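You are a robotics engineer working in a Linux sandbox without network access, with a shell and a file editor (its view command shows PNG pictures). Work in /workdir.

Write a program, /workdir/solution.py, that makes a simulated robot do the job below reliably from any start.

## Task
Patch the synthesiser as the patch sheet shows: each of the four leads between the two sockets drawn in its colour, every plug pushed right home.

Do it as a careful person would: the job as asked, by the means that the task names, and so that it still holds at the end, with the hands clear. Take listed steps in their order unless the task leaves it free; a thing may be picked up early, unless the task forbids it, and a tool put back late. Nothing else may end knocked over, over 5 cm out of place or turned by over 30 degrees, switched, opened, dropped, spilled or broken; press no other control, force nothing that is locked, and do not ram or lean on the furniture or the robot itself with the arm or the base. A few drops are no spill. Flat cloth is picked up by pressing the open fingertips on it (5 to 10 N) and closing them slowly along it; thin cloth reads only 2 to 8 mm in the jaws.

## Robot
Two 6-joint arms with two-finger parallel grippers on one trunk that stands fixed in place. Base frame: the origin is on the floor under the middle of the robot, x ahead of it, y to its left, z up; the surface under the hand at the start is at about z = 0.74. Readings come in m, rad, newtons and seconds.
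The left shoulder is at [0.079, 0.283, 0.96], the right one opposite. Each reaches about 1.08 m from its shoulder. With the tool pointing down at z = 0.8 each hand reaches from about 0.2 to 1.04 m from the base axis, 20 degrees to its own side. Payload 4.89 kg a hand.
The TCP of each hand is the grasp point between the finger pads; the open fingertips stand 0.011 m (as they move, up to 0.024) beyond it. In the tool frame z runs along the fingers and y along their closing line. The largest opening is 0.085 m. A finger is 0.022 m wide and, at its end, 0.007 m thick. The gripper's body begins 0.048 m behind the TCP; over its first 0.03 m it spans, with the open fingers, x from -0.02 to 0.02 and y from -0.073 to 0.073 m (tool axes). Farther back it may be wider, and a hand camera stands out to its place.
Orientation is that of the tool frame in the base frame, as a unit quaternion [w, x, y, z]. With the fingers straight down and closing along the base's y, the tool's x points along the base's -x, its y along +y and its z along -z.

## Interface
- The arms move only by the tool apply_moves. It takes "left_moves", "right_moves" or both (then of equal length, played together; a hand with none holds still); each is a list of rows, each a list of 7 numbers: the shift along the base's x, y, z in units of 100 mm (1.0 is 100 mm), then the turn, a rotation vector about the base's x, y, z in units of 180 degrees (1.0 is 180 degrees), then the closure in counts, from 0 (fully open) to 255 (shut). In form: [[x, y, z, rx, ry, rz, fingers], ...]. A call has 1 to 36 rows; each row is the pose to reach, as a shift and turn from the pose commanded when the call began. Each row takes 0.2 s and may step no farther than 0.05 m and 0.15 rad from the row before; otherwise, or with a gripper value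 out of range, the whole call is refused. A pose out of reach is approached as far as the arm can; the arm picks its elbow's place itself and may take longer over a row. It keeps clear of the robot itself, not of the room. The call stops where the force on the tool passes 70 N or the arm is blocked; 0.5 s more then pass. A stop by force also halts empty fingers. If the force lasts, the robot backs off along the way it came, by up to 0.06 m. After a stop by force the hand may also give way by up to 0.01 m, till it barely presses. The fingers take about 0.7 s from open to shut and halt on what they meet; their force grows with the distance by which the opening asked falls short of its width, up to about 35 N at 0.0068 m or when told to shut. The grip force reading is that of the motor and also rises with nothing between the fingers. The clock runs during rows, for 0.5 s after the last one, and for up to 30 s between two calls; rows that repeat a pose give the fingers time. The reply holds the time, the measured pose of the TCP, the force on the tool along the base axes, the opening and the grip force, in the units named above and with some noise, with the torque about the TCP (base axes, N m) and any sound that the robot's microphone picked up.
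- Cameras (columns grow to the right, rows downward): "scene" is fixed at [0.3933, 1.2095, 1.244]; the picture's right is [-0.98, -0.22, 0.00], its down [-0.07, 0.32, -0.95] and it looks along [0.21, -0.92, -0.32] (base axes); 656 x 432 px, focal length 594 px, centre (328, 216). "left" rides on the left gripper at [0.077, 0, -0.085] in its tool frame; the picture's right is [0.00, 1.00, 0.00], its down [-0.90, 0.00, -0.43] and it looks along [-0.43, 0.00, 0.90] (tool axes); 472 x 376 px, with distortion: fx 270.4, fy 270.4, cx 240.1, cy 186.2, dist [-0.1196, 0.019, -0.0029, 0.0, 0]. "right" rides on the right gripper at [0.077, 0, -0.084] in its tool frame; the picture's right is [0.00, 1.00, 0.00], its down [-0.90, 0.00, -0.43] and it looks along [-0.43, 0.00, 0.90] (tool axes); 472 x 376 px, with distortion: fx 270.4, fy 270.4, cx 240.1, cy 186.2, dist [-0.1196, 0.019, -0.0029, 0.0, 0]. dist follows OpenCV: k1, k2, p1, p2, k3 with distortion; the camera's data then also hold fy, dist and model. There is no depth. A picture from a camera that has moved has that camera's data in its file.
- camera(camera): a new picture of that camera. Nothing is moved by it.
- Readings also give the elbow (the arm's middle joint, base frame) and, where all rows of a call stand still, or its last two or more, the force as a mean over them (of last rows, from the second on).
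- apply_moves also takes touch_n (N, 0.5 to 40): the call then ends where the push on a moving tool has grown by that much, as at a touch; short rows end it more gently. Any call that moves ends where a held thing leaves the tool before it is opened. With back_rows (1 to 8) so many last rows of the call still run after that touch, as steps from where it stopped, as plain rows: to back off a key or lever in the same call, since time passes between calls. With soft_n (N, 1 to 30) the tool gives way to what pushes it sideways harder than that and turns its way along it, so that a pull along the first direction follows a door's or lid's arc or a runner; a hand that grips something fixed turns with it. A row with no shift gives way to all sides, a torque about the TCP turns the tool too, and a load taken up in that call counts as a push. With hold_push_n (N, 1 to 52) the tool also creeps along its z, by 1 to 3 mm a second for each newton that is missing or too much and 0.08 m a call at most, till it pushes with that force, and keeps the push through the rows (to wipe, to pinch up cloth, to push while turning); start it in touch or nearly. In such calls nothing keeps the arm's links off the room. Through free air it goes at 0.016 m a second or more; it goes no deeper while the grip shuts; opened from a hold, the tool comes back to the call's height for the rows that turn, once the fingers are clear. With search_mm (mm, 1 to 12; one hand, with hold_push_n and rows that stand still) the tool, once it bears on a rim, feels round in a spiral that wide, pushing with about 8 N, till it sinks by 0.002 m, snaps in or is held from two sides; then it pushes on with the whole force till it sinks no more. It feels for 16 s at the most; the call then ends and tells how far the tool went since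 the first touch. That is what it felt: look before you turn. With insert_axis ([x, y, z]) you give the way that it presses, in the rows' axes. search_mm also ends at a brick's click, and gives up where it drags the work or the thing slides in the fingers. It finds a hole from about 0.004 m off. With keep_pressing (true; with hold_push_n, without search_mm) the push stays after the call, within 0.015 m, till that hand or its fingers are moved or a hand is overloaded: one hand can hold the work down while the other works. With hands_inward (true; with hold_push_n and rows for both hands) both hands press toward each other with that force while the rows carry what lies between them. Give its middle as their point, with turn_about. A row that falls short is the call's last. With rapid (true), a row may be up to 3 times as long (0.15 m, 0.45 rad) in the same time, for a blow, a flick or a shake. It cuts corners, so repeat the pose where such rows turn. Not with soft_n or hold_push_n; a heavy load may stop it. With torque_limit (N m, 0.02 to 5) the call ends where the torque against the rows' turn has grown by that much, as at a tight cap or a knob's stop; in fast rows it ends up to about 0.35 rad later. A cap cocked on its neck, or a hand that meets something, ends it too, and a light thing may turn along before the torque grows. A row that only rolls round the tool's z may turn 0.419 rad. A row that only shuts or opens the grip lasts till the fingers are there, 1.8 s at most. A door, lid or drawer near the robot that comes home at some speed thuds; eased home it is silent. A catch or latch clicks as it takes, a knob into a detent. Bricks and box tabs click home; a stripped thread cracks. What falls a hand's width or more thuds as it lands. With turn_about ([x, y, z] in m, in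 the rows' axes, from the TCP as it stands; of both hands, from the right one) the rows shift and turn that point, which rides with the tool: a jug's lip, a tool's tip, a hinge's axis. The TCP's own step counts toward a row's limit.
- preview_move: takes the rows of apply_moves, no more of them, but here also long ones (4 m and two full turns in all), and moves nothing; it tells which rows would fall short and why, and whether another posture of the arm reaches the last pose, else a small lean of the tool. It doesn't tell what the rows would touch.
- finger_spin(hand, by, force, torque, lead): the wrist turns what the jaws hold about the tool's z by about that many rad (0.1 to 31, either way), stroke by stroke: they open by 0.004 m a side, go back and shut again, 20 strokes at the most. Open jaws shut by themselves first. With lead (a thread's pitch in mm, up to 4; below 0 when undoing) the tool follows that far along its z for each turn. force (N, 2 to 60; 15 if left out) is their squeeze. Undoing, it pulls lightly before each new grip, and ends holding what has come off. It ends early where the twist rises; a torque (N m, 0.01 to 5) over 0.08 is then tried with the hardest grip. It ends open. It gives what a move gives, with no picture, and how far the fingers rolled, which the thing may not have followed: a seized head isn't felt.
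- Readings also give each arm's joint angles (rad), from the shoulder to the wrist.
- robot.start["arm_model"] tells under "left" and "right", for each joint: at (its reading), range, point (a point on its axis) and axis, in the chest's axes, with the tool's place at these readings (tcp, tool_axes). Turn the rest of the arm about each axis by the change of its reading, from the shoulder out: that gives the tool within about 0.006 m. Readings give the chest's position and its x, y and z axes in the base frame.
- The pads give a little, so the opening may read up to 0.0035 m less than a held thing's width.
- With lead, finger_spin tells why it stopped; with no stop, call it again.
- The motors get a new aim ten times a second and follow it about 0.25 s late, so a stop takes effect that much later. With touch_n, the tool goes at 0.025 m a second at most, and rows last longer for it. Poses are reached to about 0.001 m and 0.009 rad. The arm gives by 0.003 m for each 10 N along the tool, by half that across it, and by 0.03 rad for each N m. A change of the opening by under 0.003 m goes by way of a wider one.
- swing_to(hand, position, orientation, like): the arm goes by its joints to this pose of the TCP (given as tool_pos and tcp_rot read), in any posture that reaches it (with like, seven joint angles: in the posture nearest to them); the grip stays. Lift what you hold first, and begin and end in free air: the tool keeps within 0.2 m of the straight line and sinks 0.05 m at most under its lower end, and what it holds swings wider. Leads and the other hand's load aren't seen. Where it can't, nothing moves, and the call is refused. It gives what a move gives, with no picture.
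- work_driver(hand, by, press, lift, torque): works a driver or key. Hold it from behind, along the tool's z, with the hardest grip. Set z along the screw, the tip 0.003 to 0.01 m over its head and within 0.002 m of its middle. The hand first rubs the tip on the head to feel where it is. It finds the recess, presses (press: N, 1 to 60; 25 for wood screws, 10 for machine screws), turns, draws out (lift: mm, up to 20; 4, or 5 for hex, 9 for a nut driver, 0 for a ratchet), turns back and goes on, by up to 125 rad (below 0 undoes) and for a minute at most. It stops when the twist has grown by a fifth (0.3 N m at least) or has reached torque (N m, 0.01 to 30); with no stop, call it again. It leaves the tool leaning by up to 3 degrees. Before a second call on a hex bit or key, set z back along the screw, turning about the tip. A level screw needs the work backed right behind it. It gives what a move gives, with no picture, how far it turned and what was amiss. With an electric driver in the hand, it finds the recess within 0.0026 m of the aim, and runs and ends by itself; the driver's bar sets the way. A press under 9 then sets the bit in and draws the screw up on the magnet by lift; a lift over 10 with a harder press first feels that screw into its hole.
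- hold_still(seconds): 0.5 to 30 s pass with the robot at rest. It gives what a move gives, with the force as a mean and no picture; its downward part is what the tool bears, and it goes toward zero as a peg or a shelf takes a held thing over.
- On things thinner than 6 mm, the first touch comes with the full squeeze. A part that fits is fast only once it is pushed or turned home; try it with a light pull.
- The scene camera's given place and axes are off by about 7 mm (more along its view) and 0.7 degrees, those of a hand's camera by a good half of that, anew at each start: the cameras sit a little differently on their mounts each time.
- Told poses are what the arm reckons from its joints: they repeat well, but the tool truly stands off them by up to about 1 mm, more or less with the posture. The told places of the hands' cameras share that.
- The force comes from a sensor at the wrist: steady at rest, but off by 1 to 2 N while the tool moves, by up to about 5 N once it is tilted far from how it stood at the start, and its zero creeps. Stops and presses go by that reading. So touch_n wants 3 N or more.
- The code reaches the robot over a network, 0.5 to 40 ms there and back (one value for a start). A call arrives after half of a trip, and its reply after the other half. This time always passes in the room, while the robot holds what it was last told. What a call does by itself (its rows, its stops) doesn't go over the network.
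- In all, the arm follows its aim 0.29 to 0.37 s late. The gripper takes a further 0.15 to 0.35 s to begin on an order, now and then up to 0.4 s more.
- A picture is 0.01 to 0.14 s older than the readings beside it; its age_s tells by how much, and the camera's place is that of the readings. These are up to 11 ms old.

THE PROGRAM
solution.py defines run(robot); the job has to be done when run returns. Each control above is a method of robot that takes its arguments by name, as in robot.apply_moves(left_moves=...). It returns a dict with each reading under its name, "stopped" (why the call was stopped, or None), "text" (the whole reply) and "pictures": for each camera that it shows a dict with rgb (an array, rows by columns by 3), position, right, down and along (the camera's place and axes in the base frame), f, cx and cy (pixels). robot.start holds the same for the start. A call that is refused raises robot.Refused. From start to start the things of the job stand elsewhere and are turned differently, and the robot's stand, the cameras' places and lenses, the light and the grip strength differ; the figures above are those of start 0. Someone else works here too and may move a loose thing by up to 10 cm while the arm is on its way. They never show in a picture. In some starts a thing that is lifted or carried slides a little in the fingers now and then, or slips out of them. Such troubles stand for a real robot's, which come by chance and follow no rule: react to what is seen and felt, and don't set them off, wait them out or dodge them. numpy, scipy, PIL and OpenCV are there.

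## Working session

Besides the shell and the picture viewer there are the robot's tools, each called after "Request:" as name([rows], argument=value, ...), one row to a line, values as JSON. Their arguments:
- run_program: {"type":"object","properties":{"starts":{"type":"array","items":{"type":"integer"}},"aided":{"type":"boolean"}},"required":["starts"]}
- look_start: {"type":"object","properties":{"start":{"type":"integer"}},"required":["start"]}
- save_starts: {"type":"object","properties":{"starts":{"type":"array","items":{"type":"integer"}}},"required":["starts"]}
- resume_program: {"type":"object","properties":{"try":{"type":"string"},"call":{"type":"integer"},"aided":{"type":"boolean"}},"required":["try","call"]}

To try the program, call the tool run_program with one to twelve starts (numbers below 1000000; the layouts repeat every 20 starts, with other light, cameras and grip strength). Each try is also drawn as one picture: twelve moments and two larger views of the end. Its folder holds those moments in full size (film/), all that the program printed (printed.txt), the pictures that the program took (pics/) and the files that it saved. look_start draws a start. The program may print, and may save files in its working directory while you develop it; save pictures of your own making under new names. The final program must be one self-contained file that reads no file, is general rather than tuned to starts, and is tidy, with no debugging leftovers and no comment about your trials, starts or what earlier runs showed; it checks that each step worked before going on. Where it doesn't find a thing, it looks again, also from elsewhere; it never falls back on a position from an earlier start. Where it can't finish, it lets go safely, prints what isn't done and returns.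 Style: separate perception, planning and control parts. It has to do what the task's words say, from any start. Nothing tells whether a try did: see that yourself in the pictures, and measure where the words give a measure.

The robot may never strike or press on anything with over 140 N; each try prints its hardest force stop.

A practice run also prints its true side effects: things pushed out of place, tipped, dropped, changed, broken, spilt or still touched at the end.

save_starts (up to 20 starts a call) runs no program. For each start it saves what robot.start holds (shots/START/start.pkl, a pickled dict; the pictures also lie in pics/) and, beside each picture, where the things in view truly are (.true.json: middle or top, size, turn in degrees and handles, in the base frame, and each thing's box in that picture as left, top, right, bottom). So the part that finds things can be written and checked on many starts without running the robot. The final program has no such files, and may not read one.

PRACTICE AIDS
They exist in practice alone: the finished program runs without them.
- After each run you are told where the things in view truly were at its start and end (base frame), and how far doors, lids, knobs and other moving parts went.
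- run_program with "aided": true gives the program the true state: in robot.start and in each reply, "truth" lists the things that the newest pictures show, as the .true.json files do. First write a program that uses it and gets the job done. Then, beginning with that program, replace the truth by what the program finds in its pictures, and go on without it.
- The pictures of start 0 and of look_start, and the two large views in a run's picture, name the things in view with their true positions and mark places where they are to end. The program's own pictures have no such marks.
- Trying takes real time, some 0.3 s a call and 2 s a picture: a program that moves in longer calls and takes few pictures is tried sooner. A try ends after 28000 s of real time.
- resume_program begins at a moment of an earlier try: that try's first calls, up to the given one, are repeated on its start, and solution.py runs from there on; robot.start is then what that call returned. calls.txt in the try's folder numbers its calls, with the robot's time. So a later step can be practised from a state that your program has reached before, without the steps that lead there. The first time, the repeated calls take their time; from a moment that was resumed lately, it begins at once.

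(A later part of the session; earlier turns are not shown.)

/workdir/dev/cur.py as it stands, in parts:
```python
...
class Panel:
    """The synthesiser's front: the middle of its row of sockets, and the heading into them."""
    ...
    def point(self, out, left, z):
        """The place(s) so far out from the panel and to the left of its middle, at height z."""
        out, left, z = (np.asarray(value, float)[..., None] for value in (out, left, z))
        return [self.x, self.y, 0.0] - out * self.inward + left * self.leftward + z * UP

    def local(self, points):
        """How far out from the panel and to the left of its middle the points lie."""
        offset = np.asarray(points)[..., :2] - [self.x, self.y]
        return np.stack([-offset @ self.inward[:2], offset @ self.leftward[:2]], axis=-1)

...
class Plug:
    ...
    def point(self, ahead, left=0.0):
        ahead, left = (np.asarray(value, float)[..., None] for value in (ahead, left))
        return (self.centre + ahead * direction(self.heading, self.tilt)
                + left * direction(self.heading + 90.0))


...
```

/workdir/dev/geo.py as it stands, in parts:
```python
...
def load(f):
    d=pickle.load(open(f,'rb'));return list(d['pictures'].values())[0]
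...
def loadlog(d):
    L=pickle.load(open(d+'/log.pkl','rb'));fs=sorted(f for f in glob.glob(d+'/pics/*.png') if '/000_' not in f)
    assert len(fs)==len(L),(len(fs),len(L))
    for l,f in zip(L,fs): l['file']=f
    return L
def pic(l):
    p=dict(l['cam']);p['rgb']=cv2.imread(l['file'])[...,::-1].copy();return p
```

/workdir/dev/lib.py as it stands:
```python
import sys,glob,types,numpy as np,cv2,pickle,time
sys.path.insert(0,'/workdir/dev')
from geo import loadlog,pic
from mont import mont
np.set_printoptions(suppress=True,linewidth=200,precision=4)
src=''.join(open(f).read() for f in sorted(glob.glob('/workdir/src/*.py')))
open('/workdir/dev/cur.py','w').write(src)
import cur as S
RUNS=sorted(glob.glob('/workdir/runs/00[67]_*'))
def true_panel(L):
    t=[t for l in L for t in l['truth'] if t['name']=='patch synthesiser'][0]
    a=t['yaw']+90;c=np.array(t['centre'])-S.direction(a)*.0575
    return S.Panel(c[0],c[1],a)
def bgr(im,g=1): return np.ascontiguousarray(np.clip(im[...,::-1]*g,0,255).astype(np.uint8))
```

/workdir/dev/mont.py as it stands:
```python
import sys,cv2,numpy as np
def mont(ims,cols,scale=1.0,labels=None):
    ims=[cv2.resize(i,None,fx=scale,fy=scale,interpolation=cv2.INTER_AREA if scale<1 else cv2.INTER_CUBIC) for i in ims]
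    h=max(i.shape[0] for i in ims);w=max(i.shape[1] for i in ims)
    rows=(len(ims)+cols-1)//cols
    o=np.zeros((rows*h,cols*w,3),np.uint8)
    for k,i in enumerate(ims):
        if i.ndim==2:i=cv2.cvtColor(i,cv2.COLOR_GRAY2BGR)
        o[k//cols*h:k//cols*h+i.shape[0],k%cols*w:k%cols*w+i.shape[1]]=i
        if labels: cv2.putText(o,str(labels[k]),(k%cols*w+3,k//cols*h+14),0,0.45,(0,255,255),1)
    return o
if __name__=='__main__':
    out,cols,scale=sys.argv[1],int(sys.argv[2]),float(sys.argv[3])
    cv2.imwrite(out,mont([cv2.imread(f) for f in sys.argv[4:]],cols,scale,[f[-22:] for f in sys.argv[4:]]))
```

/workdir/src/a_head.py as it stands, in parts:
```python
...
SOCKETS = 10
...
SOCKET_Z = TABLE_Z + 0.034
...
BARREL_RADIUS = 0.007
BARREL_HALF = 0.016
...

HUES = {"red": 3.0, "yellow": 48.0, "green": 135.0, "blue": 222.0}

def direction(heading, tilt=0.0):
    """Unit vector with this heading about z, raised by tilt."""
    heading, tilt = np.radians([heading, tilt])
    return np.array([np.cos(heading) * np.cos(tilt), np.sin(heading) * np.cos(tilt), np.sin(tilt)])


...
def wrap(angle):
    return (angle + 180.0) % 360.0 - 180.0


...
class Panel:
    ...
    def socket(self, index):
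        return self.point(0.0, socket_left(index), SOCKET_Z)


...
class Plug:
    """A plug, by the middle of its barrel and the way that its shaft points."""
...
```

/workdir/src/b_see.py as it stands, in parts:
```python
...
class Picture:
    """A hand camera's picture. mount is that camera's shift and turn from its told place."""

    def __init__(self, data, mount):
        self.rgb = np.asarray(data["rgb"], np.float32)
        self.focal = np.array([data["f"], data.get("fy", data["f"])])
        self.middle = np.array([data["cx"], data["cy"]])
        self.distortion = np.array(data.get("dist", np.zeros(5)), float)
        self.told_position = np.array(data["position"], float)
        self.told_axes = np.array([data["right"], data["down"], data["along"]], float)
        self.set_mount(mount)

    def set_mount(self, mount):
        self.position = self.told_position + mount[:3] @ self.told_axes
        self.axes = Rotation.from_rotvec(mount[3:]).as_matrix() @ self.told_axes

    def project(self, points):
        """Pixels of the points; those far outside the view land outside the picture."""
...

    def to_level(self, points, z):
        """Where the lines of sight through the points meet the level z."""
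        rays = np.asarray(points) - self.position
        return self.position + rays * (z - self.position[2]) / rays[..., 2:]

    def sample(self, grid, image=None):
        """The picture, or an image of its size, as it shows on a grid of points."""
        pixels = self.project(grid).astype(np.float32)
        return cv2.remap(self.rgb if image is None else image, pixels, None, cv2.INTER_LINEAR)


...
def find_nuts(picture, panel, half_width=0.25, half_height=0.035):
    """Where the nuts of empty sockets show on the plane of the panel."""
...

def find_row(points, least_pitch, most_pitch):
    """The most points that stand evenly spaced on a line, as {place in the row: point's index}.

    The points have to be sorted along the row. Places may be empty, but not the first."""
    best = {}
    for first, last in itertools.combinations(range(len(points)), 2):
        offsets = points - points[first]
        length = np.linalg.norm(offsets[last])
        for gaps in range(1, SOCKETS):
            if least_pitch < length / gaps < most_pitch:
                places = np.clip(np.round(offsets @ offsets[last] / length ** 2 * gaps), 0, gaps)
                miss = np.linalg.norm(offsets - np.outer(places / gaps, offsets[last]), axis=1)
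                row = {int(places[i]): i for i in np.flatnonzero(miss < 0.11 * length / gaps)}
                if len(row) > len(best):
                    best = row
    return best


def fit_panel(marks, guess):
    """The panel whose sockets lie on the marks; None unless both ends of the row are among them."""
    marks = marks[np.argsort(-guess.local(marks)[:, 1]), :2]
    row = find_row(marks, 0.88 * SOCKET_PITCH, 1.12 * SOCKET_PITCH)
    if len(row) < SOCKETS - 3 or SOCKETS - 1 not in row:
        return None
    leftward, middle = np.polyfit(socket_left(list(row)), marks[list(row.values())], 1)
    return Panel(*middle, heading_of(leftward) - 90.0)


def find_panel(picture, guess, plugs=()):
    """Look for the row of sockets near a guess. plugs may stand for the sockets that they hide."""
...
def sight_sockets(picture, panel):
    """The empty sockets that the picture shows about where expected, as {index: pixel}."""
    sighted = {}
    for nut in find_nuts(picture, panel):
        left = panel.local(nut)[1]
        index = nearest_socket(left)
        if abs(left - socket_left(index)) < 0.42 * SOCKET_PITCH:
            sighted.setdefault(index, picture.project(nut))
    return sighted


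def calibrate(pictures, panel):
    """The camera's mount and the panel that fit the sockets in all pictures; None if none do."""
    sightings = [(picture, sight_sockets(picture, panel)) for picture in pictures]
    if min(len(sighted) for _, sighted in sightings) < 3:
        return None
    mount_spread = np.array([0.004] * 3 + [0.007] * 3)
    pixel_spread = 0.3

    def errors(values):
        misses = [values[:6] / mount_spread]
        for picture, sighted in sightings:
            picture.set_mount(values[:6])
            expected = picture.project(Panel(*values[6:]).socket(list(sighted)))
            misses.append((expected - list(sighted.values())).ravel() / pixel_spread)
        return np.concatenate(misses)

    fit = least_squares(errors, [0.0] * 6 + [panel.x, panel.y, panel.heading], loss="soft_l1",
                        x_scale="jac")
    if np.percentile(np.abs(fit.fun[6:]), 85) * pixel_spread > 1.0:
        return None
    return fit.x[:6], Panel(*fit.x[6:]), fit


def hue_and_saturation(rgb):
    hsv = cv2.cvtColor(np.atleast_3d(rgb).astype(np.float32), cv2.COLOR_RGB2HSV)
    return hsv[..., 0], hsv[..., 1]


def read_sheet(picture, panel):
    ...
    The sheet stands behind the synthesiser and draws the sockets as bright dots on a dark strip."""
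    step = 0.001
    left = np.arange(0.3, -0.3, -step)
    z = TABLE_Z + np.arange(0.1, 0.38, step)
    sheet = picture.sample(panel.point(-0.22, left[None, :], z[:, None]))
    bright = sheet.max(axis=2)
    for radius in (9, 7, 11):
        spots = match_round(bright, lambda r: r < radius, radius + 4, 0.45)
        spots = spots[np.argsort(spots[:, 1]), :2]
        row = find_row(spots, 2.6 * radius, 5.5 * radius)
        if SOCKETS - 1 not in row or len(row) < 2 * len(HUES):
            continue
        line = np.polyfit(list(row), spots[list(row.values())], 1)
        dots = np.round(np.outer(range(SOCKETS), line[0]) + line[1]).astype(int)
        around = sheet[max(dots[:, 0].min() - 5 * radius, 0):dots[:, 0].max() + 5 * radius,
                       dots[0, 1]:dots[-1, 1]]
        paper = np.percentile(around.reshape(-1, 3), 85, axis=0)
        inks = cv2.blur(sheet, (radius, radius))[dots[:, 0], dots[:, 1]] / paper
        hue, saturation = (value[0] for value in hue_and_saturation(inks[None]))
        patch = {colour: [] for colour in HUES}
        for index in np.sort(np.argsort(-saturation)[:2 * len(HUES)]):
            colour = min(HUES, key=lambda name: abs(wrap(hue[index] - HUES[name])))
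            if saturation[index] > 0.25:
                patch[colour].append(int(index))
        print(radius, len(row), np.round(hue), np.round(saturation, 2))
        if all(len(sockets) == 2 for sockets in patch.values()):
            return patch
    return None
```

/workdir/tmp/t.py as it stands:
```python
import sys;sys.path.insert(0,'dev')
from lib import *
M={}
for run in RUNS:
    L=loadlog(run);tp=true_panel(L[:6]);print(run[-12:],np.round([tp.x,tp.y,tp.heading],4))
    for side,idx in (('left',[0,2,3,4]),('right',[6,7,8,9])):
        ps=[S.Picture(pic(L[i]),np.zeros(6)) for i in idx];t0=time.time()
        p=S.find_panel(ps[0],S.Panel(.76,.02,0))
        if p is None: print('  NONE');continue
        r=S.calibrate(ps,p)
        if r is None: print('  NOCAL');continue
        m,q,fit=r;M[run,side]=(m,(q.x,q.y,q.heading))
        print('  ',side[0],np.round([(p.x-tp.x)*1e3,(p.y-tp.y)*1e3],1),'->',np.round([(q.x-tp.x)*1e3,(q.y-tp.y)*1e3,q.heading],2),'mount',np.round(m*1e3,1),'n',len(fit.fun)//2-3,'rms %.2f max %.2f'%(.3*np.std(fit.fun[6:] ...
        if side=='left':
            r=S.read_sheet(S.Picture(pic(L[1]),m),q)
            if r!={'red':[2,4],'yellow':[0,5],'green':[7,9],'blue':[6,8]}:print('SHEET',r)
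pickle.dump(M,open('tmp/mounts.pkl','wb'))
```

View /workdir/tmp/a.png

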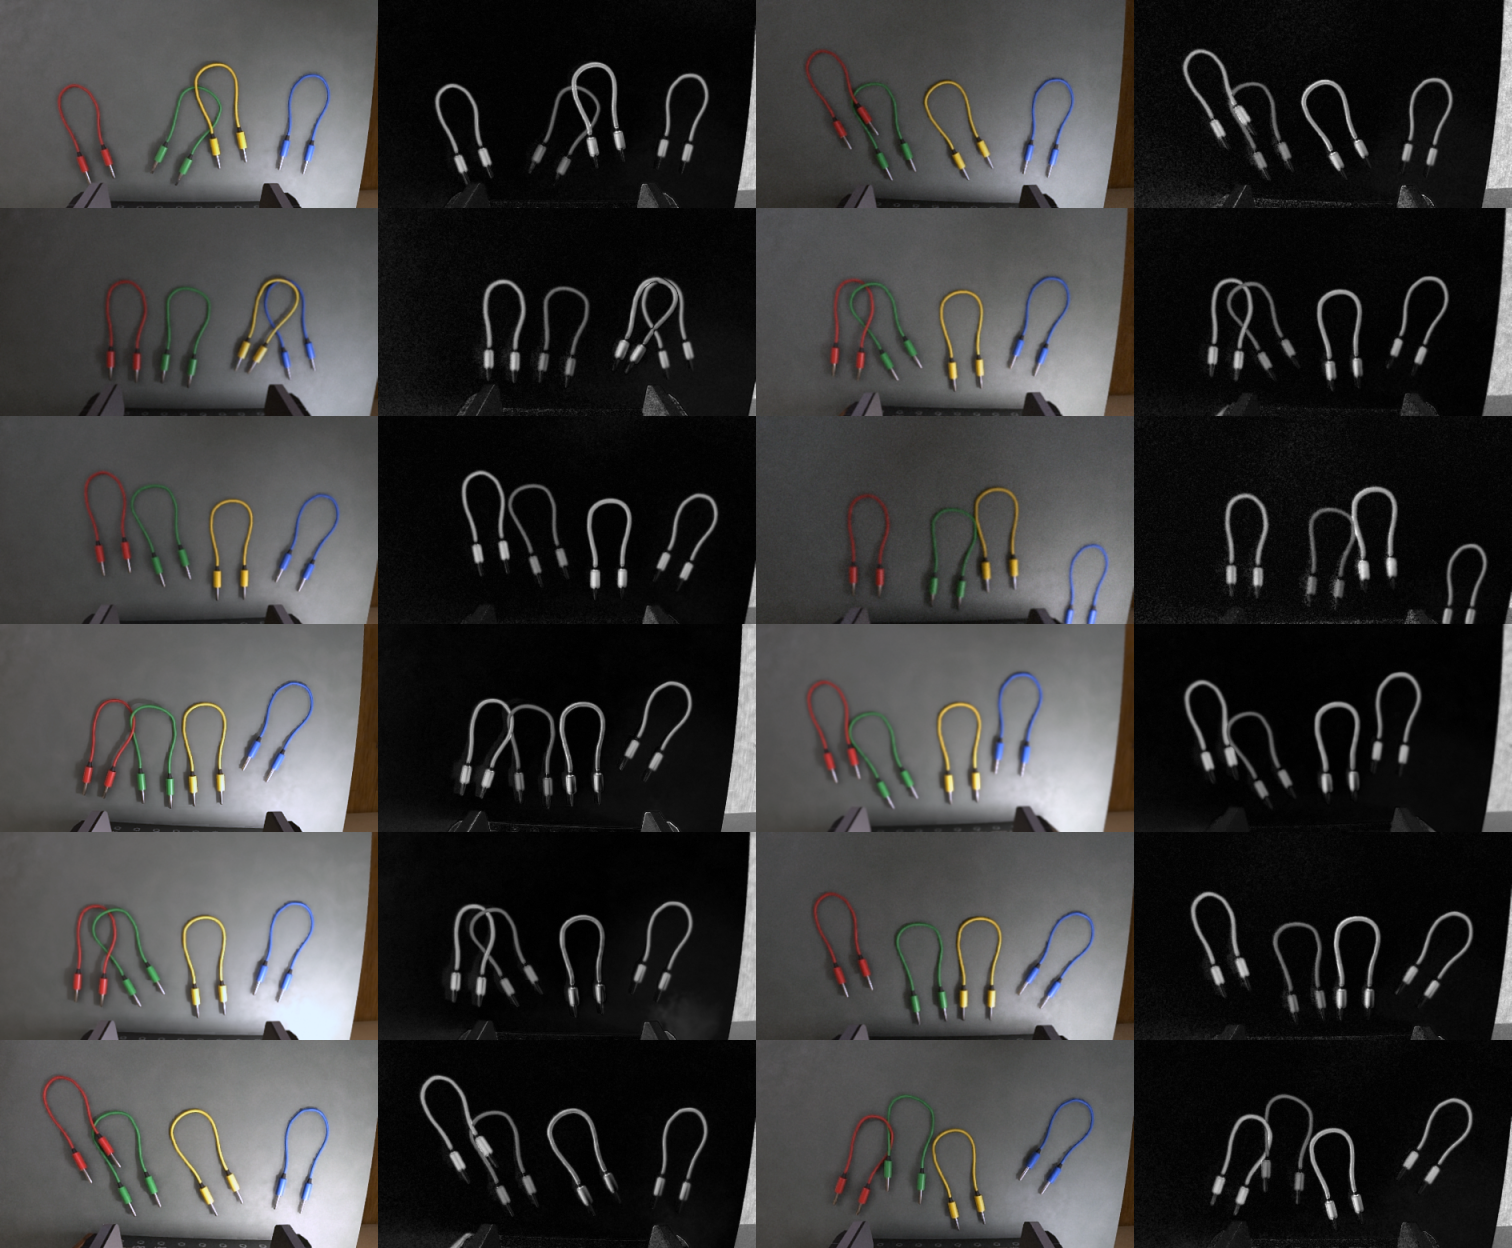

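```bash
cd /workdir && cat > tmp/t2.py <<'E'
import sys;sys.path.insert(0,'dev')
from lib import *
M=pickle.load(open('tmp/mounts.pkl','rb'))
ims=[]
for run in RUNS:
    L=loadlog(run);m,q=M[run,'left'];q=S.Panel(*q)
    p=S.Picture(pic(L[1]),m)
    left = np.arange(0.3, -0.3, -.0012);z=np.arange(1.06,.88,-.0012)
    ims.append(bgr(p.sample(q.point(-.22,left[None],z[:,None]))))
cv2.imwrite('tmp/a.png',mont(ims,3,1,[r[-8:] for r in RUNS]))
L=loadlog('runs/007_start207')
ps=[S.Picture(pic(L[i]),np.zeros(6)) for i in [6,7,8,9]]
p=S.find_panel(ps[0],S.Panel(.76,.02,0));print(p,true_panel(L))
for k in ps: n=S.find_nuts(k,p);print(np.round(np.c_[p.local(n)[:,1],n[:,2]]*1e3).T)
E
python tmp/t2.py
```

```text
Panel(x=np.float64(0.738641683608708), y=np.float64(0.1042185849761763), heading=1.4421578254556096) Panel(x=np.float64(0.7565350274464019), y=np.float64(0.10099327893960619), heading=2.0)
[[ 159.  123.   88.  -18.   53.   18.  -53. -123.  -88. -158.]
 [ 774.  774.  774.  774.  774.  774.  774.  774.  774.  774.]]
[[  28.   -5.  -38.  -71. -137. -170. -104.   61.]
 [ 781.  781.  781.  781.  781.  782.  781.  780.]]
[[-37. -68.  90. -99.  -5.  58.]
 [786. 786. 786. 786. 786. 786.]]
[[  76.   44.  -22.  -55. -120. -152.  -88.]
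 [ 785.  786.  786.  786.  787.  787.  787.]]
```

View /workdir/tmp/a.png

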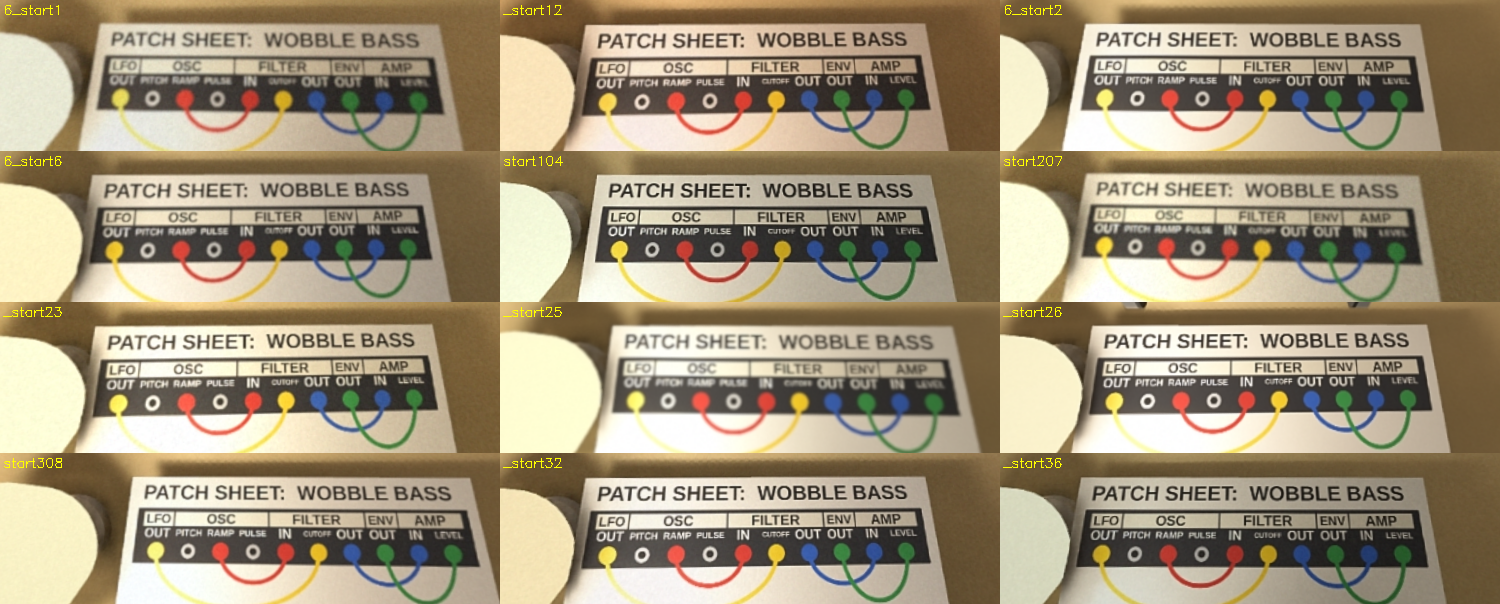

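```bash
cd /workdir && python - <<'E'
s=open('src/b_see.py').read()
a=s.index('def find_row');b=s.index('def fit_panel')
s=s[:a]+'''def find_row(points, worth, least_pitch, most_pitch):
    """The points of most worth that stand evenly spaced on a line, as {place in the row: index}.

    The points have to be sorted along the row. Places may be empty, but not the first."""
    rows = [{}]
    for first, last in itertools.combinations(range(len(points)), 2):
        offsets = points - points[first]
        length = np.linalg.norm(offsets[last])
        for gaps in range(1, SOCKETS):
            if least_pitch < length / gaps < most_pitch:
                places = np.clip(np.round(offsets @ offsets[last] / length ** 2 * gaps), 0, gaps)
                miss = np.linalg.norm(offsets - np.outer(places / gaps, offsets[last]), axis=1)
                rows.append({int(places[i]): i for i in np.flatnonzero(miss < 0.11 * length / gaps)})
    return max(rows, key=lambda row: sum(worth[i] for i in row.values()))


'''+s[b:]
s=s.replace("row = find_row(marks, 0.88","row = find_row(marks, np.ones(len(marks)), 0.88")
s=s.replace('''        spots = spots[np.argsort(spots[:, 1]), :2]
        row = find_row(spots, 2.6''','''        spots = spots[np.argsort(spots[:, 1])]
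        row = find_row(spots[:, :2], spots[:, 2] ** 2, 2.6''')
s=s.replace("line = np.polyfit(list(row), spots[list(row.values())], 1)","line = np.polyfit(list(row), spots[list(row.values()), :2], 1)")
s=s.replace("        left = panel.local(nut)[1]\n","        left = panel.local(picture.to_level(nut, SOCKET_Z))[1]\n")
a=s.index('def calibrate');b=s.index('def hue_and')
s=s[:a]+'''def calibrate(pictures, panel):
    """The camera's mount and the panel that fit the sockets in all pictures; None if none do."""
    mount_spread = np.array([0.004] * 3 + [0.007] * 3)
    pixel_spread = 0.3
    sightings = []

    def errors(values):
        misses = [values[:6] / mount_spread]
        for picture, sighted in sightings:
            picture.set_mount(values[:6])
            expected = picture.project(Panel(*values[6:]).socket(list(sighted)))
            misses.append((expected - list(sighted.values())).ravel() / pixel_spread)
        return np.concatenate(misses)

    values = np.array([0.0] * 6 + [panel.x, panel.y, panel.heading])
    for picture in pictures:
        picture.set_mount(values[:6])
        sighted = sight_sockets(picture, Panel(*values[6:]))
        if len(sighted) < 3:
            return None
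        sightings.append((picture, sighted))
        values = least_squares(errors, values, loss="soft_l1", x_scale="jac").x
    if np.percentile(np.abs(errors(values)[6:]), 85) * pixel_spread > 1.0:
        return None
    return values[:6], Panel(*values[6:])


'''+s[b:]
s=s.replace("        print(radius, len(row), np.round(hue), np.round(saturation, 2))\n","")
open('src/b_see.py','w').write(s)
s=open('src/a_head.py').read()
s=s.replace('{"red": 3.0, "yellow": 48.0, "green": 135.0, "blue": 222.0}','{"red": 358.0, "yellow": 50.0, "green": 130.0, "blue": 225.0}')
open('src/a_head.py','w').write(s)
E
cat > src/c_leads.py <<'E'
def white_balanced(rgb):
    """The picture with the tint of its dull parts, which are mostly table, taken out."""
    _, saturation = hue_and_saturation(rgb)
    dull = rgb[(saturation < 0.36) & (rgb.max(axis=2) > 55) & (rgb.max(axis=2) < 240)]
    if len(dull) == 0:
        return rgb
    return rgb / np.median(dull / dull.mean(axis=1, keepdims=True), axis=0)


def colourfulness(rgb):
    return np.ptp(rgb, axis=-1) / (rgb.max(axis=-1) + 12.0)


def colour_mask(rgb, colour):
    """How surely each pixel shows the colour, from 0 to 1."""
    hue, _ = hue_and_saturation(rgb)
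    reach = 20.0 if colour in ("red", "yellow") else 42.0
    return (np.clip((reach - np.abs(wrap(hue - HUES[colour]))) / 7.0, 0, 1)
            * np.clip((colourfulness(rgb) - 0.17) / 0.2, 0, 1))


class Map:
    """A level plane seen from above, pieced together from pictures; the earlier ones go first."""

    def __init__(self, pictures, middle, half_size, step):
        self.step = step
        self.corner = np.asarray(middle, float) - [*half_size, 0.0]
        shape = np.round(2 * np.asarray(half_size) / step).astype(int)
        self.grid = self.points(np.moveaxis(np.indices(shape), 0, -1))
        self.rgb = np.zeros((*shape, 3), np.float32)
        self.seen = np.zeros(shape, bool)
        for picture in pictures:
            fresh = picture.shows(self.grid) & ~self.seen
            self.rgb[fresh] = picture.sample(self.grid, white_balanced(picture.rgb))[fresh]
            self.seen |= fresh
        self.masks = {colour: colour_mask(self.rgb, colour) for colour in HUES}

    def points(self, cells):
        return self.corner + np.asarray(cells) @ np.eye(2, 3) * self.step

    def cells(self, points):
        return (np.asarray(points)[..., :2] - self.corner[:2]) / self.step

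    def read(self, image, points):
        """The values of an image on this map at the points; 0 beyond its edge."""
        cells = np.moveaxis(self.cells(points), -1, 0)
        return ndimage.map_coordinates(image.astype(np.float32), cells, order=1)

    def blur(self, image, width):
        size = round(width / self.step) | 1
        return cv2.blur(image.astype(np.float32), (size, size))


def find_plugs(chart, colour, allowed=True):
    """The plugs of one colour on the map, the likeliest first."""
    mask = chart.masks[colour]
    thick = (chart.blur(mask, 0.009) > 0.7) & (chart.blur(mask, 0.05) < 0.6) & allowed
    centres = chart.grid[thick]
    headings = np.arange(-180, 180, 5)
    brightness = chart.rgb.max(axis=2)
    darkness = np.clip(1.0 - brightness / (chart.blur(brightness, 0.05) + 1.0), 0, 0.5) * chart.seen
    near_cable = ndimage.maximum_filter(mask, round(0.004 / chart.step) | 1)
    evidence = [  # weight, image, and where on the plug it is read: so many mm ahead and to the left
        (2.0, mask, range(-12, 13, 4), (-4, 0, 4)),
        (-0.6, mask, (-12, -6, 0, 6, 12), (-10.5, 10.5)),
        (-0.5, mask, (22, 28, 34, 40), (-3, 3)),
        (-0.5, mask, (-21,), (-4, 0, 4)),
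        (0.5, near_cable, (-30, -34, -38), (0,)),
        (0.6, darkness, (-19, -22), (-2, 2))]
    score = np.zeros((len(centres), len(headings)))
    for weight, image, ahead, left in evidence:
        ahead, left = np.array(list(itertools.product(ahead, left))).T / 1000
        probes = np.array([Plug(colour, np.zeros(3), angle).point(ahead, left) for angle in headings])
        score += weight * chart.read(image, centres[:, None, None] + probes).mean(axis=2)
    plugs = []
    while score.size and score.max() > 1.45:
        best, turn = np.unravel_index(score.argmax(), score.shape)
        plugs.append(Plug(colour, centres[best], float(headings[turn])))
        DEBUG.append(score.max())
        axis = plugs[-1].point(np.linspace(-BARREL_HALF, BARREL_HALF, 9))
        score[cdist(centres, axis).min(axis=1) < 1.5 * BARREL_RADIUS] = 0
    return plugs


def barrel_outline(plug, eye):
    """Points on the barrel's outline as seen from the eye, and a step outward from each."""
    axis = direction(plug.heading, plug.tilt)
    side = np.cross(eye - plug.centre, axis)
    side /= np.linalg.norm(side)
    toward = np.cross(axis, side)
    points, outward = [], []
    for sign in (-1, 1):
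        for ahead in np.linspace(-0.8, 0.8, 9) * BARREL_HALF:
            points.append(plug.point(ahead) + sign * BARREL_RADIUS * side)
            outward.append(sign * side)
        end = plug.point(sign * BARREL_HALF)
        face_shows = (eye - end) @ axis * sign > 0
        for angle in np.radians((-48, -42, 42, 48) if face_shows else (-40, -24, -8, 8, 24, 40)):
            rim = np.cos(angle) * (-toward if face_shows else toward) + np.sin(angle) * side
            points.append(end + BARREL_RADIUS * rim)
            outward.append(sign * axis)
    return np.array(points), 0.001 * np.array(outward)


def barrel_edges(picture, strength, plug, reach):
    """Pairs the barrel's outline with the edges of its colour within reach (in pixels).

    Gives the outline's points, the edges' pixels and the outward directions in the picture."""
    points, outward = barrel_outline(plug, picture.position)
    pixels = picture.project(points)
    normals = picture.project(points + outward) - pixels
    normals /= np.linalg.norm(normals, axis=1, keepdims=True)
    steps = np.arange(-reach, reach + 0.01, 0.25)
    probes = pixels[:, None] + steps[:, None] * normals[:, None]
    profiles = ndimage.map_coordinates(strength, [probes[..., 1], probes[..., 0]], order=1)
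    falls = -ndimage.gaussian_filter1d(profiles, 3.0, axis=1, order=1)
    clear = ((falls.max(axis=1) > 0.35 * np.median(falls.max(axis=1)))
             & (falls.max(axis=1) > 0.004) & picture.shows(points))
    edges = pixels + steps[falls.argmax(axis=1), None] * normals
    return points[clear], edges[clear], normals[clear]


def fit_plug(plug, pictures, level=True):
    """The plug, set right by its barrel's outline in the pictures; None if that doesn't fit.

    Unless it is taken to be level at its given height, it takes pictures from two places."""
    strengths = []
    for picture in pictures:
        rgb = white_balanced(picture.rgb)
        tint = cv2.cvtColor(np.float32([[[HUES[plug.colour], 1, 1]]]), cv2.COLOR_HSV2RGB)[0, 0]
        tint = (tint - tint.mean()) / np.linalg.norm(tint - tint.mean())
        strengths.append(np.maximum(rgb @ tint, 0) / (rgb.max(axis=2) + 30.0))
    spread = np.array([0.02, 0.02, 1e-5 if level else 0.004, 30.0, 0.01 if level else 6.0])

    def moved(change):
        return Plug(plug.colour, plug.centre + change[:3], plug.heading + change[3],
                    plug.tilt + change[4])

    def frame(of):
        return Rotation.from_euler("ZY", [of.heading, -of.tilt], degrees=True).as_matrix()

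    def errors(change, matches):
        trial = moved(change)
        misses = [((picture.project(trial.centre + body @ frame(trial).T) - edges) * normals).sum(1)
                  for picture, body, edges, normals in matches]
        return np.concatenate([change / spread, np.concatenate(misses) / 0.5])

    change = np.zeros(5)
    for slack in (0.005, 0.003, 0.002):
        now, matches = moved(change), []
        for picture, strength in zip(pictures, strengths):
            reach = max(2.5, slack * picture.focal[0] / np.linalg.norm(now.centre - picture.position))
            points, edges, normals = barrel_edges(picture, strength, now, reach)
            matches.append((picture, (points - now.centre) @ frame(now), edges, normals))
        fit = least_squares(errors, change, loss="cauchy", x_scale=spread, args=(matches,))
        change = fit.x
    DEBUG.append(np.sum(np.abs(fit.fun[5:]) < 3.0) / len(pictures))
    if np.sum(np.abs(fit.fun[5:]) < 3.0) < 14 * len(pictures):
        return None
    return moved(change)


DEBUG = []
E
python - <<'E'
s=open('/workdir/src/b_see.py').read()
s=s.replace('''    def __init__(self, data, mount):
''','''    def __init__(self, data, mount, fingertip=None):
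''')
s=s.replace('''        self.set_mount(mount)

''','''        self.set_mount(mount)
        self.clear_rows = len(self.rgb) if fingertip is None else self.project(fingertip)[1]

''',1)
s=s.replace('''    def to_level(''','''    def shows(self, points):
        """Whether the points fall in the part of the picture that the fingers leave clear."""
        pixels = self.project(points)
        return np.all((pixels > 1) & (pixels < [self.rgb.shape[1] - 2, self.clear_rows - 2]), axis=-1)

    def to_level(''')
open('/workdir/src/b_see.py','w').write(s)
E
sed -i "s/m,q,fit=r/m,q=r/; s/,'n',len(fit.fun).*,'%.1fs'/,'%.1fs'/" tmp/t.py; python tmp/t.py | grep -A2 -E 'NO|SHEET|207'
cat > tmp/t3.py <<'E'
import sys;sys.path.insert(0,'dev')
from lib import *
M=pickle.load(open('tmp/mounts.pkl','rb'))
E=[];SC=[];t0=time.time();n=0
for run in RUNS:
    L=loadlog(run)
    for i,l in enumerate(L):
        if l['tag']!='over' or (i>12 and i%3):continue
        m,q=M[run,l['side']];q=S.Panel(*q);n+=1
        p=S.Picture(pic(l),m,l['pos']+l['rot']@[.011,0,.011])
        ch=S.Map([p],q.point(.2,0,S.LYING_Z),(.3,.5),.0015)
        ok=q.local(ch.grid)[...,0]>.02
        for c in S.HUES:
            S.DEBUG.clear();ps=S.find_plugs(ch,c,ok);sc=list(S.DEBUG)
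            T=[t for t in l['truth'] if t['name']==c+' jack plug' and t['centre'][2]<.768]
            used=set()
            for pl,s in zip(ps,sc):
                f=S.fit_plug(pl,[p]);g=f or pl
                d=[np.linalg.norm(g.point(.01)[:2]-t['centre'][:2]) for t in T]
                if not T or min(d)>.008: print('FALSE',run,i,c,round(s,2),q.local(g.centre),g.heading,f is None,d);continue
                t=T[np.argmin(d)];used.add(np.argmin(d));SC.append((s,S.DEBUG[-1]))
                E.append([[(x.point(.01)-t['centre'])@S.direction(x.heading)*1e3,(x.point(.01)-t['centre'])@S.direction(x.heading+90)*1e3,(x.heading-t['yaw']+180)%180-90] for x in (pl,g)])
            for k,t in enumerate(T):
                if k not in used and p.shows(np.array(t['centre'])+[.01,0,0]):print('MISS',run,i,c,t['centre'],p.project(t['centre']))
E=np.array(E);print(n,len(E),time.time()-t0,'\n',E.mean(0),'\n',E.std(0),'\n',abs(E).max(0),'\n',np.percentile(SC,[0,1,5,50,100],axis=0))
E
python tmp/t3.py
```

```text
007_start207 [0.7565 0.101  2.    ]
   l [6.7 0.5] -> [-0.62  1.01  1.67] mount [ 0.4 -1.5  5.5 -4.7 -0.2  2. ] 0.3s
SHEET None
   r [-17.9   3.2] -> [-0.23  0.54  1.74] mount [-3.3  6.7 -5.9  3.8 -1.6  1.7] 0.3s
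/007_start23 [ 0.8146 -0.048  -3.    ]
FALSE /workdir/runs/006_start1 5 red 2.25 [ 0.1342 -0.1746] -165.0 True [np.float64(0.06268173593915251), np.float64(0.0827553904864165)]
FALSE /workdir/runs/006_start1 5 red 2.24 [ 0.1199 -0.2225] -162.15126332915435 False [np.float64(0.07924731395959837), np.float64(0.06133079169628679)]
FALSE /workdir/runs/006_start1 5 red 1.74 [ 0.1763 -0.2495] 0.0 True [np.float64(0.12129630880836886), np.float64(0.1035710468243635)]
FALSE /workdir/runs/006_start1 5 red 1.67 [ 0.1747 -0.176 ] 20.0 True [np.float64(0.0828350322651368), np.float64(0.10416523794128353)]
FALSE /workdir/runs/006_start1 5 red 1.6 [ 0.2002 -0.1805] 40.0 True [np.float64(0.1100366495218696), np.float64(0.12924487656289813)]
FALSE /workdir/runs/006_start1 5 red 1.57 [ 0.2033 -0.2525] -175.0 True [np.float64(0.15939362234960563), np.float64(0.14944158256153517)]
FALSE /workdir/runs/006_start1 5 red 1.54 [ 0.2237 -0.2385] -64.03811916142348 False [np.float64(0.16113853074015747), np.float64(0.15383246755661065)]
FALSE /workdir/runs/006_start1 5 red 1.52 [ 0.1448 -0.2361] 30.0 True [np.float64(0.08767871978593929), np.float64(0.0691464966574658)]
FALSE /workdir/runs/006_start1 5 red 1.46 [ 0.2207 -0.1972] -146.34285902422755 False [np.float64(0.15155226763018756), np.float64(0.16000216594999214)]
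FALSE /workdir/runs/006_start1 5 yellow 2.29 [0.1669 0.0892] -169.88935509671603 False [np.float64(0.062057985020872154), np.float64(0.08007913137222868)]
FALSE /workdir/runs/006_start1 5 yellow 2.19 [0.1549 0.0392] -171.64427626515268 False [np.float64(0.08160996972175225), np.float64(0.06139610912060515)]
FALSE /workdir/runs/006_start1 5 yellow 1.86 [0.2157 0.0133] -170.30139041856816 False [np.float64(0.1425667861213479), np.float64(0.12713421156423466)]
FALSE /workdir/runs/006_start1 5 yellow 1.78 [0.2468 0.0184] 154.13825018944044 False [np.float64(0.16084397899209085), np.float64(0.15360094360480003)]
FALSE /workdir/runs/006_start1 5 yellow 1.75 [0.2434 0.0836] -180.0 True [np.float64(0.13795056527594576), np.float64(0.15171311737028)]
FALSE /workdir/runs/006_start1 5 yellow 1.74 [0.1954 0.088 ] -5.0 True [np.float64(0.0705083957691391), np.float64(0.087773667441855)]
FALSE /workdir/runs/006_start1 5 yellow 1.74 [0.2644 0.0401] -90.0 True [np.float64(0.16495980138481842), np.float64(0.16092932484533118)]
FALSE /workdir/runs/006_start1 5 yellow 1.7 [0.188 0.025] 10.0 True [np.float64(0.09850774135271423), np.float64(0.07732093424629137)]
FALSE /workdir/runs/006_start1 5 yellow 1.54 [0.2626 0.0655] 59.255933688141916 False [np.float64(0.1436397678154225), np.float64(0.15403348641856285)]
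FALSE /workdir/runs/006_start1 5 blue 2.13 [0.1436 0.245 ] 168.28573189722124 False [np.float64(0.06193111948824412), np.float64(0.0784654762542988)]
FALSE /workdir/runs/006_start1 5 blue 2.12 [0.1534 0.1921] 175.06216215347496 False [np.float64(0.08614959379685086), np.float64(0.061737641864311306)]
FALSE /workdir/runs/006_start1 5 blue 1.61 [0.2011 0.271 ] 150.0 True [np.float64(0.1231430405091312), np.float64(0.13934933256210755)]
FALSE /workdir/runs/006_start1 5 blue 1.59 [0.2296 0.268 ] -180.0 True [np.float64(0.15035209425581805), np.float64(0.15942078091496917)]
FALSE /workdir/runs/006_start1 5 blue 1.5 [0.2016 0.1935] -25.911105517361893 False [np.float64(0.11332638679907898), np.float64(0.09076595990555862)]
FALSE /workdir/runs/006_start1 5 blue 1.49 [0.2327 0.2035] -55.0 True [np.float64(0.142701989387165), np.float64(0.1253894135715078)]
FALSE /workdir/runs/006_start1 5 blue 1.49 [0.1682 0.2575] 170.0 True [np.float64(0.08816179773575766), np.float64(0.10433523488329988)]
FALSE /workdir/runs/006_start1 5 blue 1.48 [0.2502 0.239 ] 93.92225022283526 False [np.float64(0.15933021768831307), np.float64(0.16107812097867538)]
FALSE /workdir/runs/006_start1 10 red 2.18 [ 0.1209 -0.2229] -164.17647721532535 False [np.float64(0.08027254120626921), np.float64(0.06183675504357197)]
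FALSE /workdir/runs/006_start1 10 red 2.11 [ 0.1353 -0.1759] -160.0 True [np.float64(0.0634924942103885), np.float64(0.08136213363471818)]
FALSE /workdir/runs/006_start1 10 red 1.68 [ 0.1773 -0.251 ] 0.0 True [np.float64(0.12312983989652522), np.float64(0.10458510628536025)]
FALSE /workdir/runs/006_start1 10 red 1.6 [ 0.1951 -0.1805] 37.43870209200632 False [np.float64(0.10389053891034723), np.float64(0.12282789866868755)]
FALSE /workdir/runs/006_start1 10 red 1.58 [ 0.2043 -0.254 ] -175.0 True [np.float64(0.16090278920272302), np.float64(0.15026339241478678)]
FALSE /workdir/runs/006_start1 10 red 1.57 [ 0.1688 -0.1759] 20.823958934441062 False [np.float64(0.07615694745584321), np.float64(0.09763965768676752)]
FALSE /workdir/runs/006_start1 10 yellow 2.16 [0.1565 0.0385] -180.0 True [np.float64(0.08195851160636211), np.float64(0.061789133763275036)]
FALSE /workdir/runs/006_start1 10 yellow 2.14 [0.1681 0.0875] -168.58778120095158 False [np.float64(0.062482687782696646), np.float64(0.07849271640601077)]
FALSE /workdir/runs/006_start1 10 yellow 1.8 [0.209 0.016] 0.0 True [np.float64(0.11996781183162056), np.float64(0.09966431308223031)]
FALSE /workdir/runs/006_start1 10 yellow 1.72 [0.2645 0.0354] -90.0 True [np.float64(0.1662606219502287), np.float64(0.16044716836941242)]
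FALSE /workdir/runs/006_start1 10 yellow 1.71 [0.2286 0.0865] 25.0 True [np.float64(0.10201787287851222), np.float64(0.11920719330838857)]
FALSE /workdir/runs/006_start1 10 yellow 1.67 [0.244  0.0162] 164.89167009252196 False [np.float64(0.1602560718615539), np.float64(0.15110870556192282)]
FALSE /workdir/runs/006_start1 10 yellow 1.59 [0.179  0.0295] 30.0 True [np.float64(0.08745396073505796), np.float64(0.06652103861055159)]
FALSE /workdir/runs/006_start1 10 yellow 1.57 [0.1986 0.0865] -165.0 True [np.float64(0.09216869106422193), np.float64(0.10638805116356087)]
FALSE /workdir/runs/006_start1 10 yellow 1.55 [0.2539 0.0765] -154.27369764066685 False [np.float64(0.14807855055312039), np.float64(0.157623963785672)]
FALSE /workdir/runs/006_start1 10 blue 2.05 [0.1552 0.1906] 175.9422360233154 False [np.float64(0.08764277046582374), np.float64(0.0616131240365333)]
FALSE /workdir/runs/006_start1 10 blue 2.03 [0.1449 0.243 ] 168.55371174323693 False [np.float64(0.06118466194768285), np.float64(0.0758809177335197)]
FALSE /workdir/runs/006_start1 10 blue 1.57 [0.2033 0.2695] 150.0 True [np.float64(0.12267846127230209), np.float64(0.13803446127812302)]
FALSE /workdir/runs/006_start1 10 blue 1.51 [0.2333 0.2665] -175.0 True [np.float64(0.15143546282795048), np.float64(0.15927896313055132)]
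FALSE /workdir/runs/006_start1 10 blue 1.48 [0.1687 0.256 ] 170.0 True [np.float64(0.08641558486015076), np.float64(0.10178640157410632)]
FALSE /workdir/runs/006_start1 11 red 2.14 [ 0.1203 -0.2269] -170.0 True [np.float64(0.08256308224393588), np.float64(0.06220049517057638)]
FALSE /workdir/runs/006_start1 11 red 2.1 [ 0.1353 -0.1759] -160.0 True [np.float64(0.0634924942103885), np.float64(0.08136213363471818)]
FALSE /workdir/runs/006_start1 11 red 1.68 [ 0.1818 -0.2525] -150.0 True [np.float64(0.14411765406303048), np.float64(0.12852809929920825)]
FALSE /workdir/runs/006_start1 11 red 1.57 [ 0.169  -0.1763] 20.38060623378637 False [np.float64(0.0764590302441994), np.float64(0.09764474963481477)]
FALSE /workdir/runs/006_start1 11 red 1.56 [ 0.2058 -0.254 ] -180.0 True [np.float64(0.1616408873498074), np.float64(0.15149542384840967)]
FALSE /workdir/runs/006_start1 11 red 1.56 [ 0.2013 -0.182 ] 40.0 True [np.float64(0.11051941502195727), np.float64(0.12873862959722887)]
FALSE /workdir/runs/006_start1 11 yellow 2.09 [0.1677 0.0875] -168.4121999719321 False [np.float64(0.062156642769322805), np.float64(0.0781919235347087)]
FALSE /workdir/runs/006_start1 11 yellow 2.09 [0.1557 0.0381] -174.437424898818 False [np.float64(0.08258475415445674), np.float64(0.06124439289074385)]
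FALSE /workdir/runs/006_start1 11 yellow 1.8 [0.209 0.016] 0.0 True [np.float64(0.11996781183162056), np.float64(0.09966431308223031)]
FALSE /workdir/runs/006_start1 11 yellow 1.7 [0.2286 0.0865] 25.0 True [np.float64(0.10201787287851222), np.float64(0.11920719330838857)]
FALSE /workdir/runs/006_start1 11 yellow 1.68 [0.2433 0.0161] 169.3046049059104 False [np.float64(0.16034608636502481), np.float64(0.15084941765160761)]
FALSE /workdir/runs/006_start1 11 yellow 1.68 [0.2645 0.0384] -95.0 True [np.float64(0.16560506275647843), np.float64(0.1608185658725599)]
FALSE /workdir/runs/006_start1 11 yellow 1.56 [0.1971 0.0865] -165.0 True [np.float64(0.09070859479528649), np.float64(0.10495427093560292)]
FALSE /workdir/runs/006_start1 11 yellow 1.55 [0.2541 0.0774] -160.0 True [np.float64(0.1482252926965826), np.float64(0.15842115421055114)]
FALSE /workdir/runs/006_start1 11 yellow 1.52 [0.1865 0.0264] 14.04993472408584 False [np.float64(0.09589887178741402), np.float64(0.07437984158015803)]
FALSE /workdir/runs/006_start1 11 blue 2.04 [0.1446 0.2431] -190.95967940327782 False [np.float64(0.060877758487584525), np.float64(0.07565461589951235)]
FALSE /workdir/runs/006_start1 11 blue 2.04 [0.1546 0.1906] 175.83055253915754 False [np.float64(0.08719517990300596), np.float64(0.06108195387700091)]
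FALSE /workdir/runs/006_start1 11 blue 1.58 [0.2033 0.2695] 150.0 True [np.float64(0.12267846127230209), np.float64(0.13803446127812302)]
FALSE /workdir/runs/006_start1 11 blue 1.5 [0.2333 0.2665] -175.0 True [np.float64(0.15143546282795048), np.float64(0.15927896313055132)]
FALSE /workdir/runs/006_start1 11 blue 1.47 [0.1687 0.256 ] 170.0 True [np.float64(0.08641558486015076), np.float64(0.10178640157410632)]
FALSE /workdir/runs/006_start1 15 red 2.08 [ 0.2173 -0.1712] -176.87248346748007 False [np.float64(0.06151684537981279), np.float64(0.05816519143591907)]
FALSE /workdir/runs/006_start1 15 red 2.06 [ 0.2508 -0.218 ] 165.0 True [np.float64(0.10099502568230714), np.float64(0.06261846697752571)]
FALSE /workdir/runs/006_start1 15 red 1.65 [ 0.3138 -0.2106] -40.0 True [np.float64(0.1449491886702236), np.float64(0.10806212907167907)]
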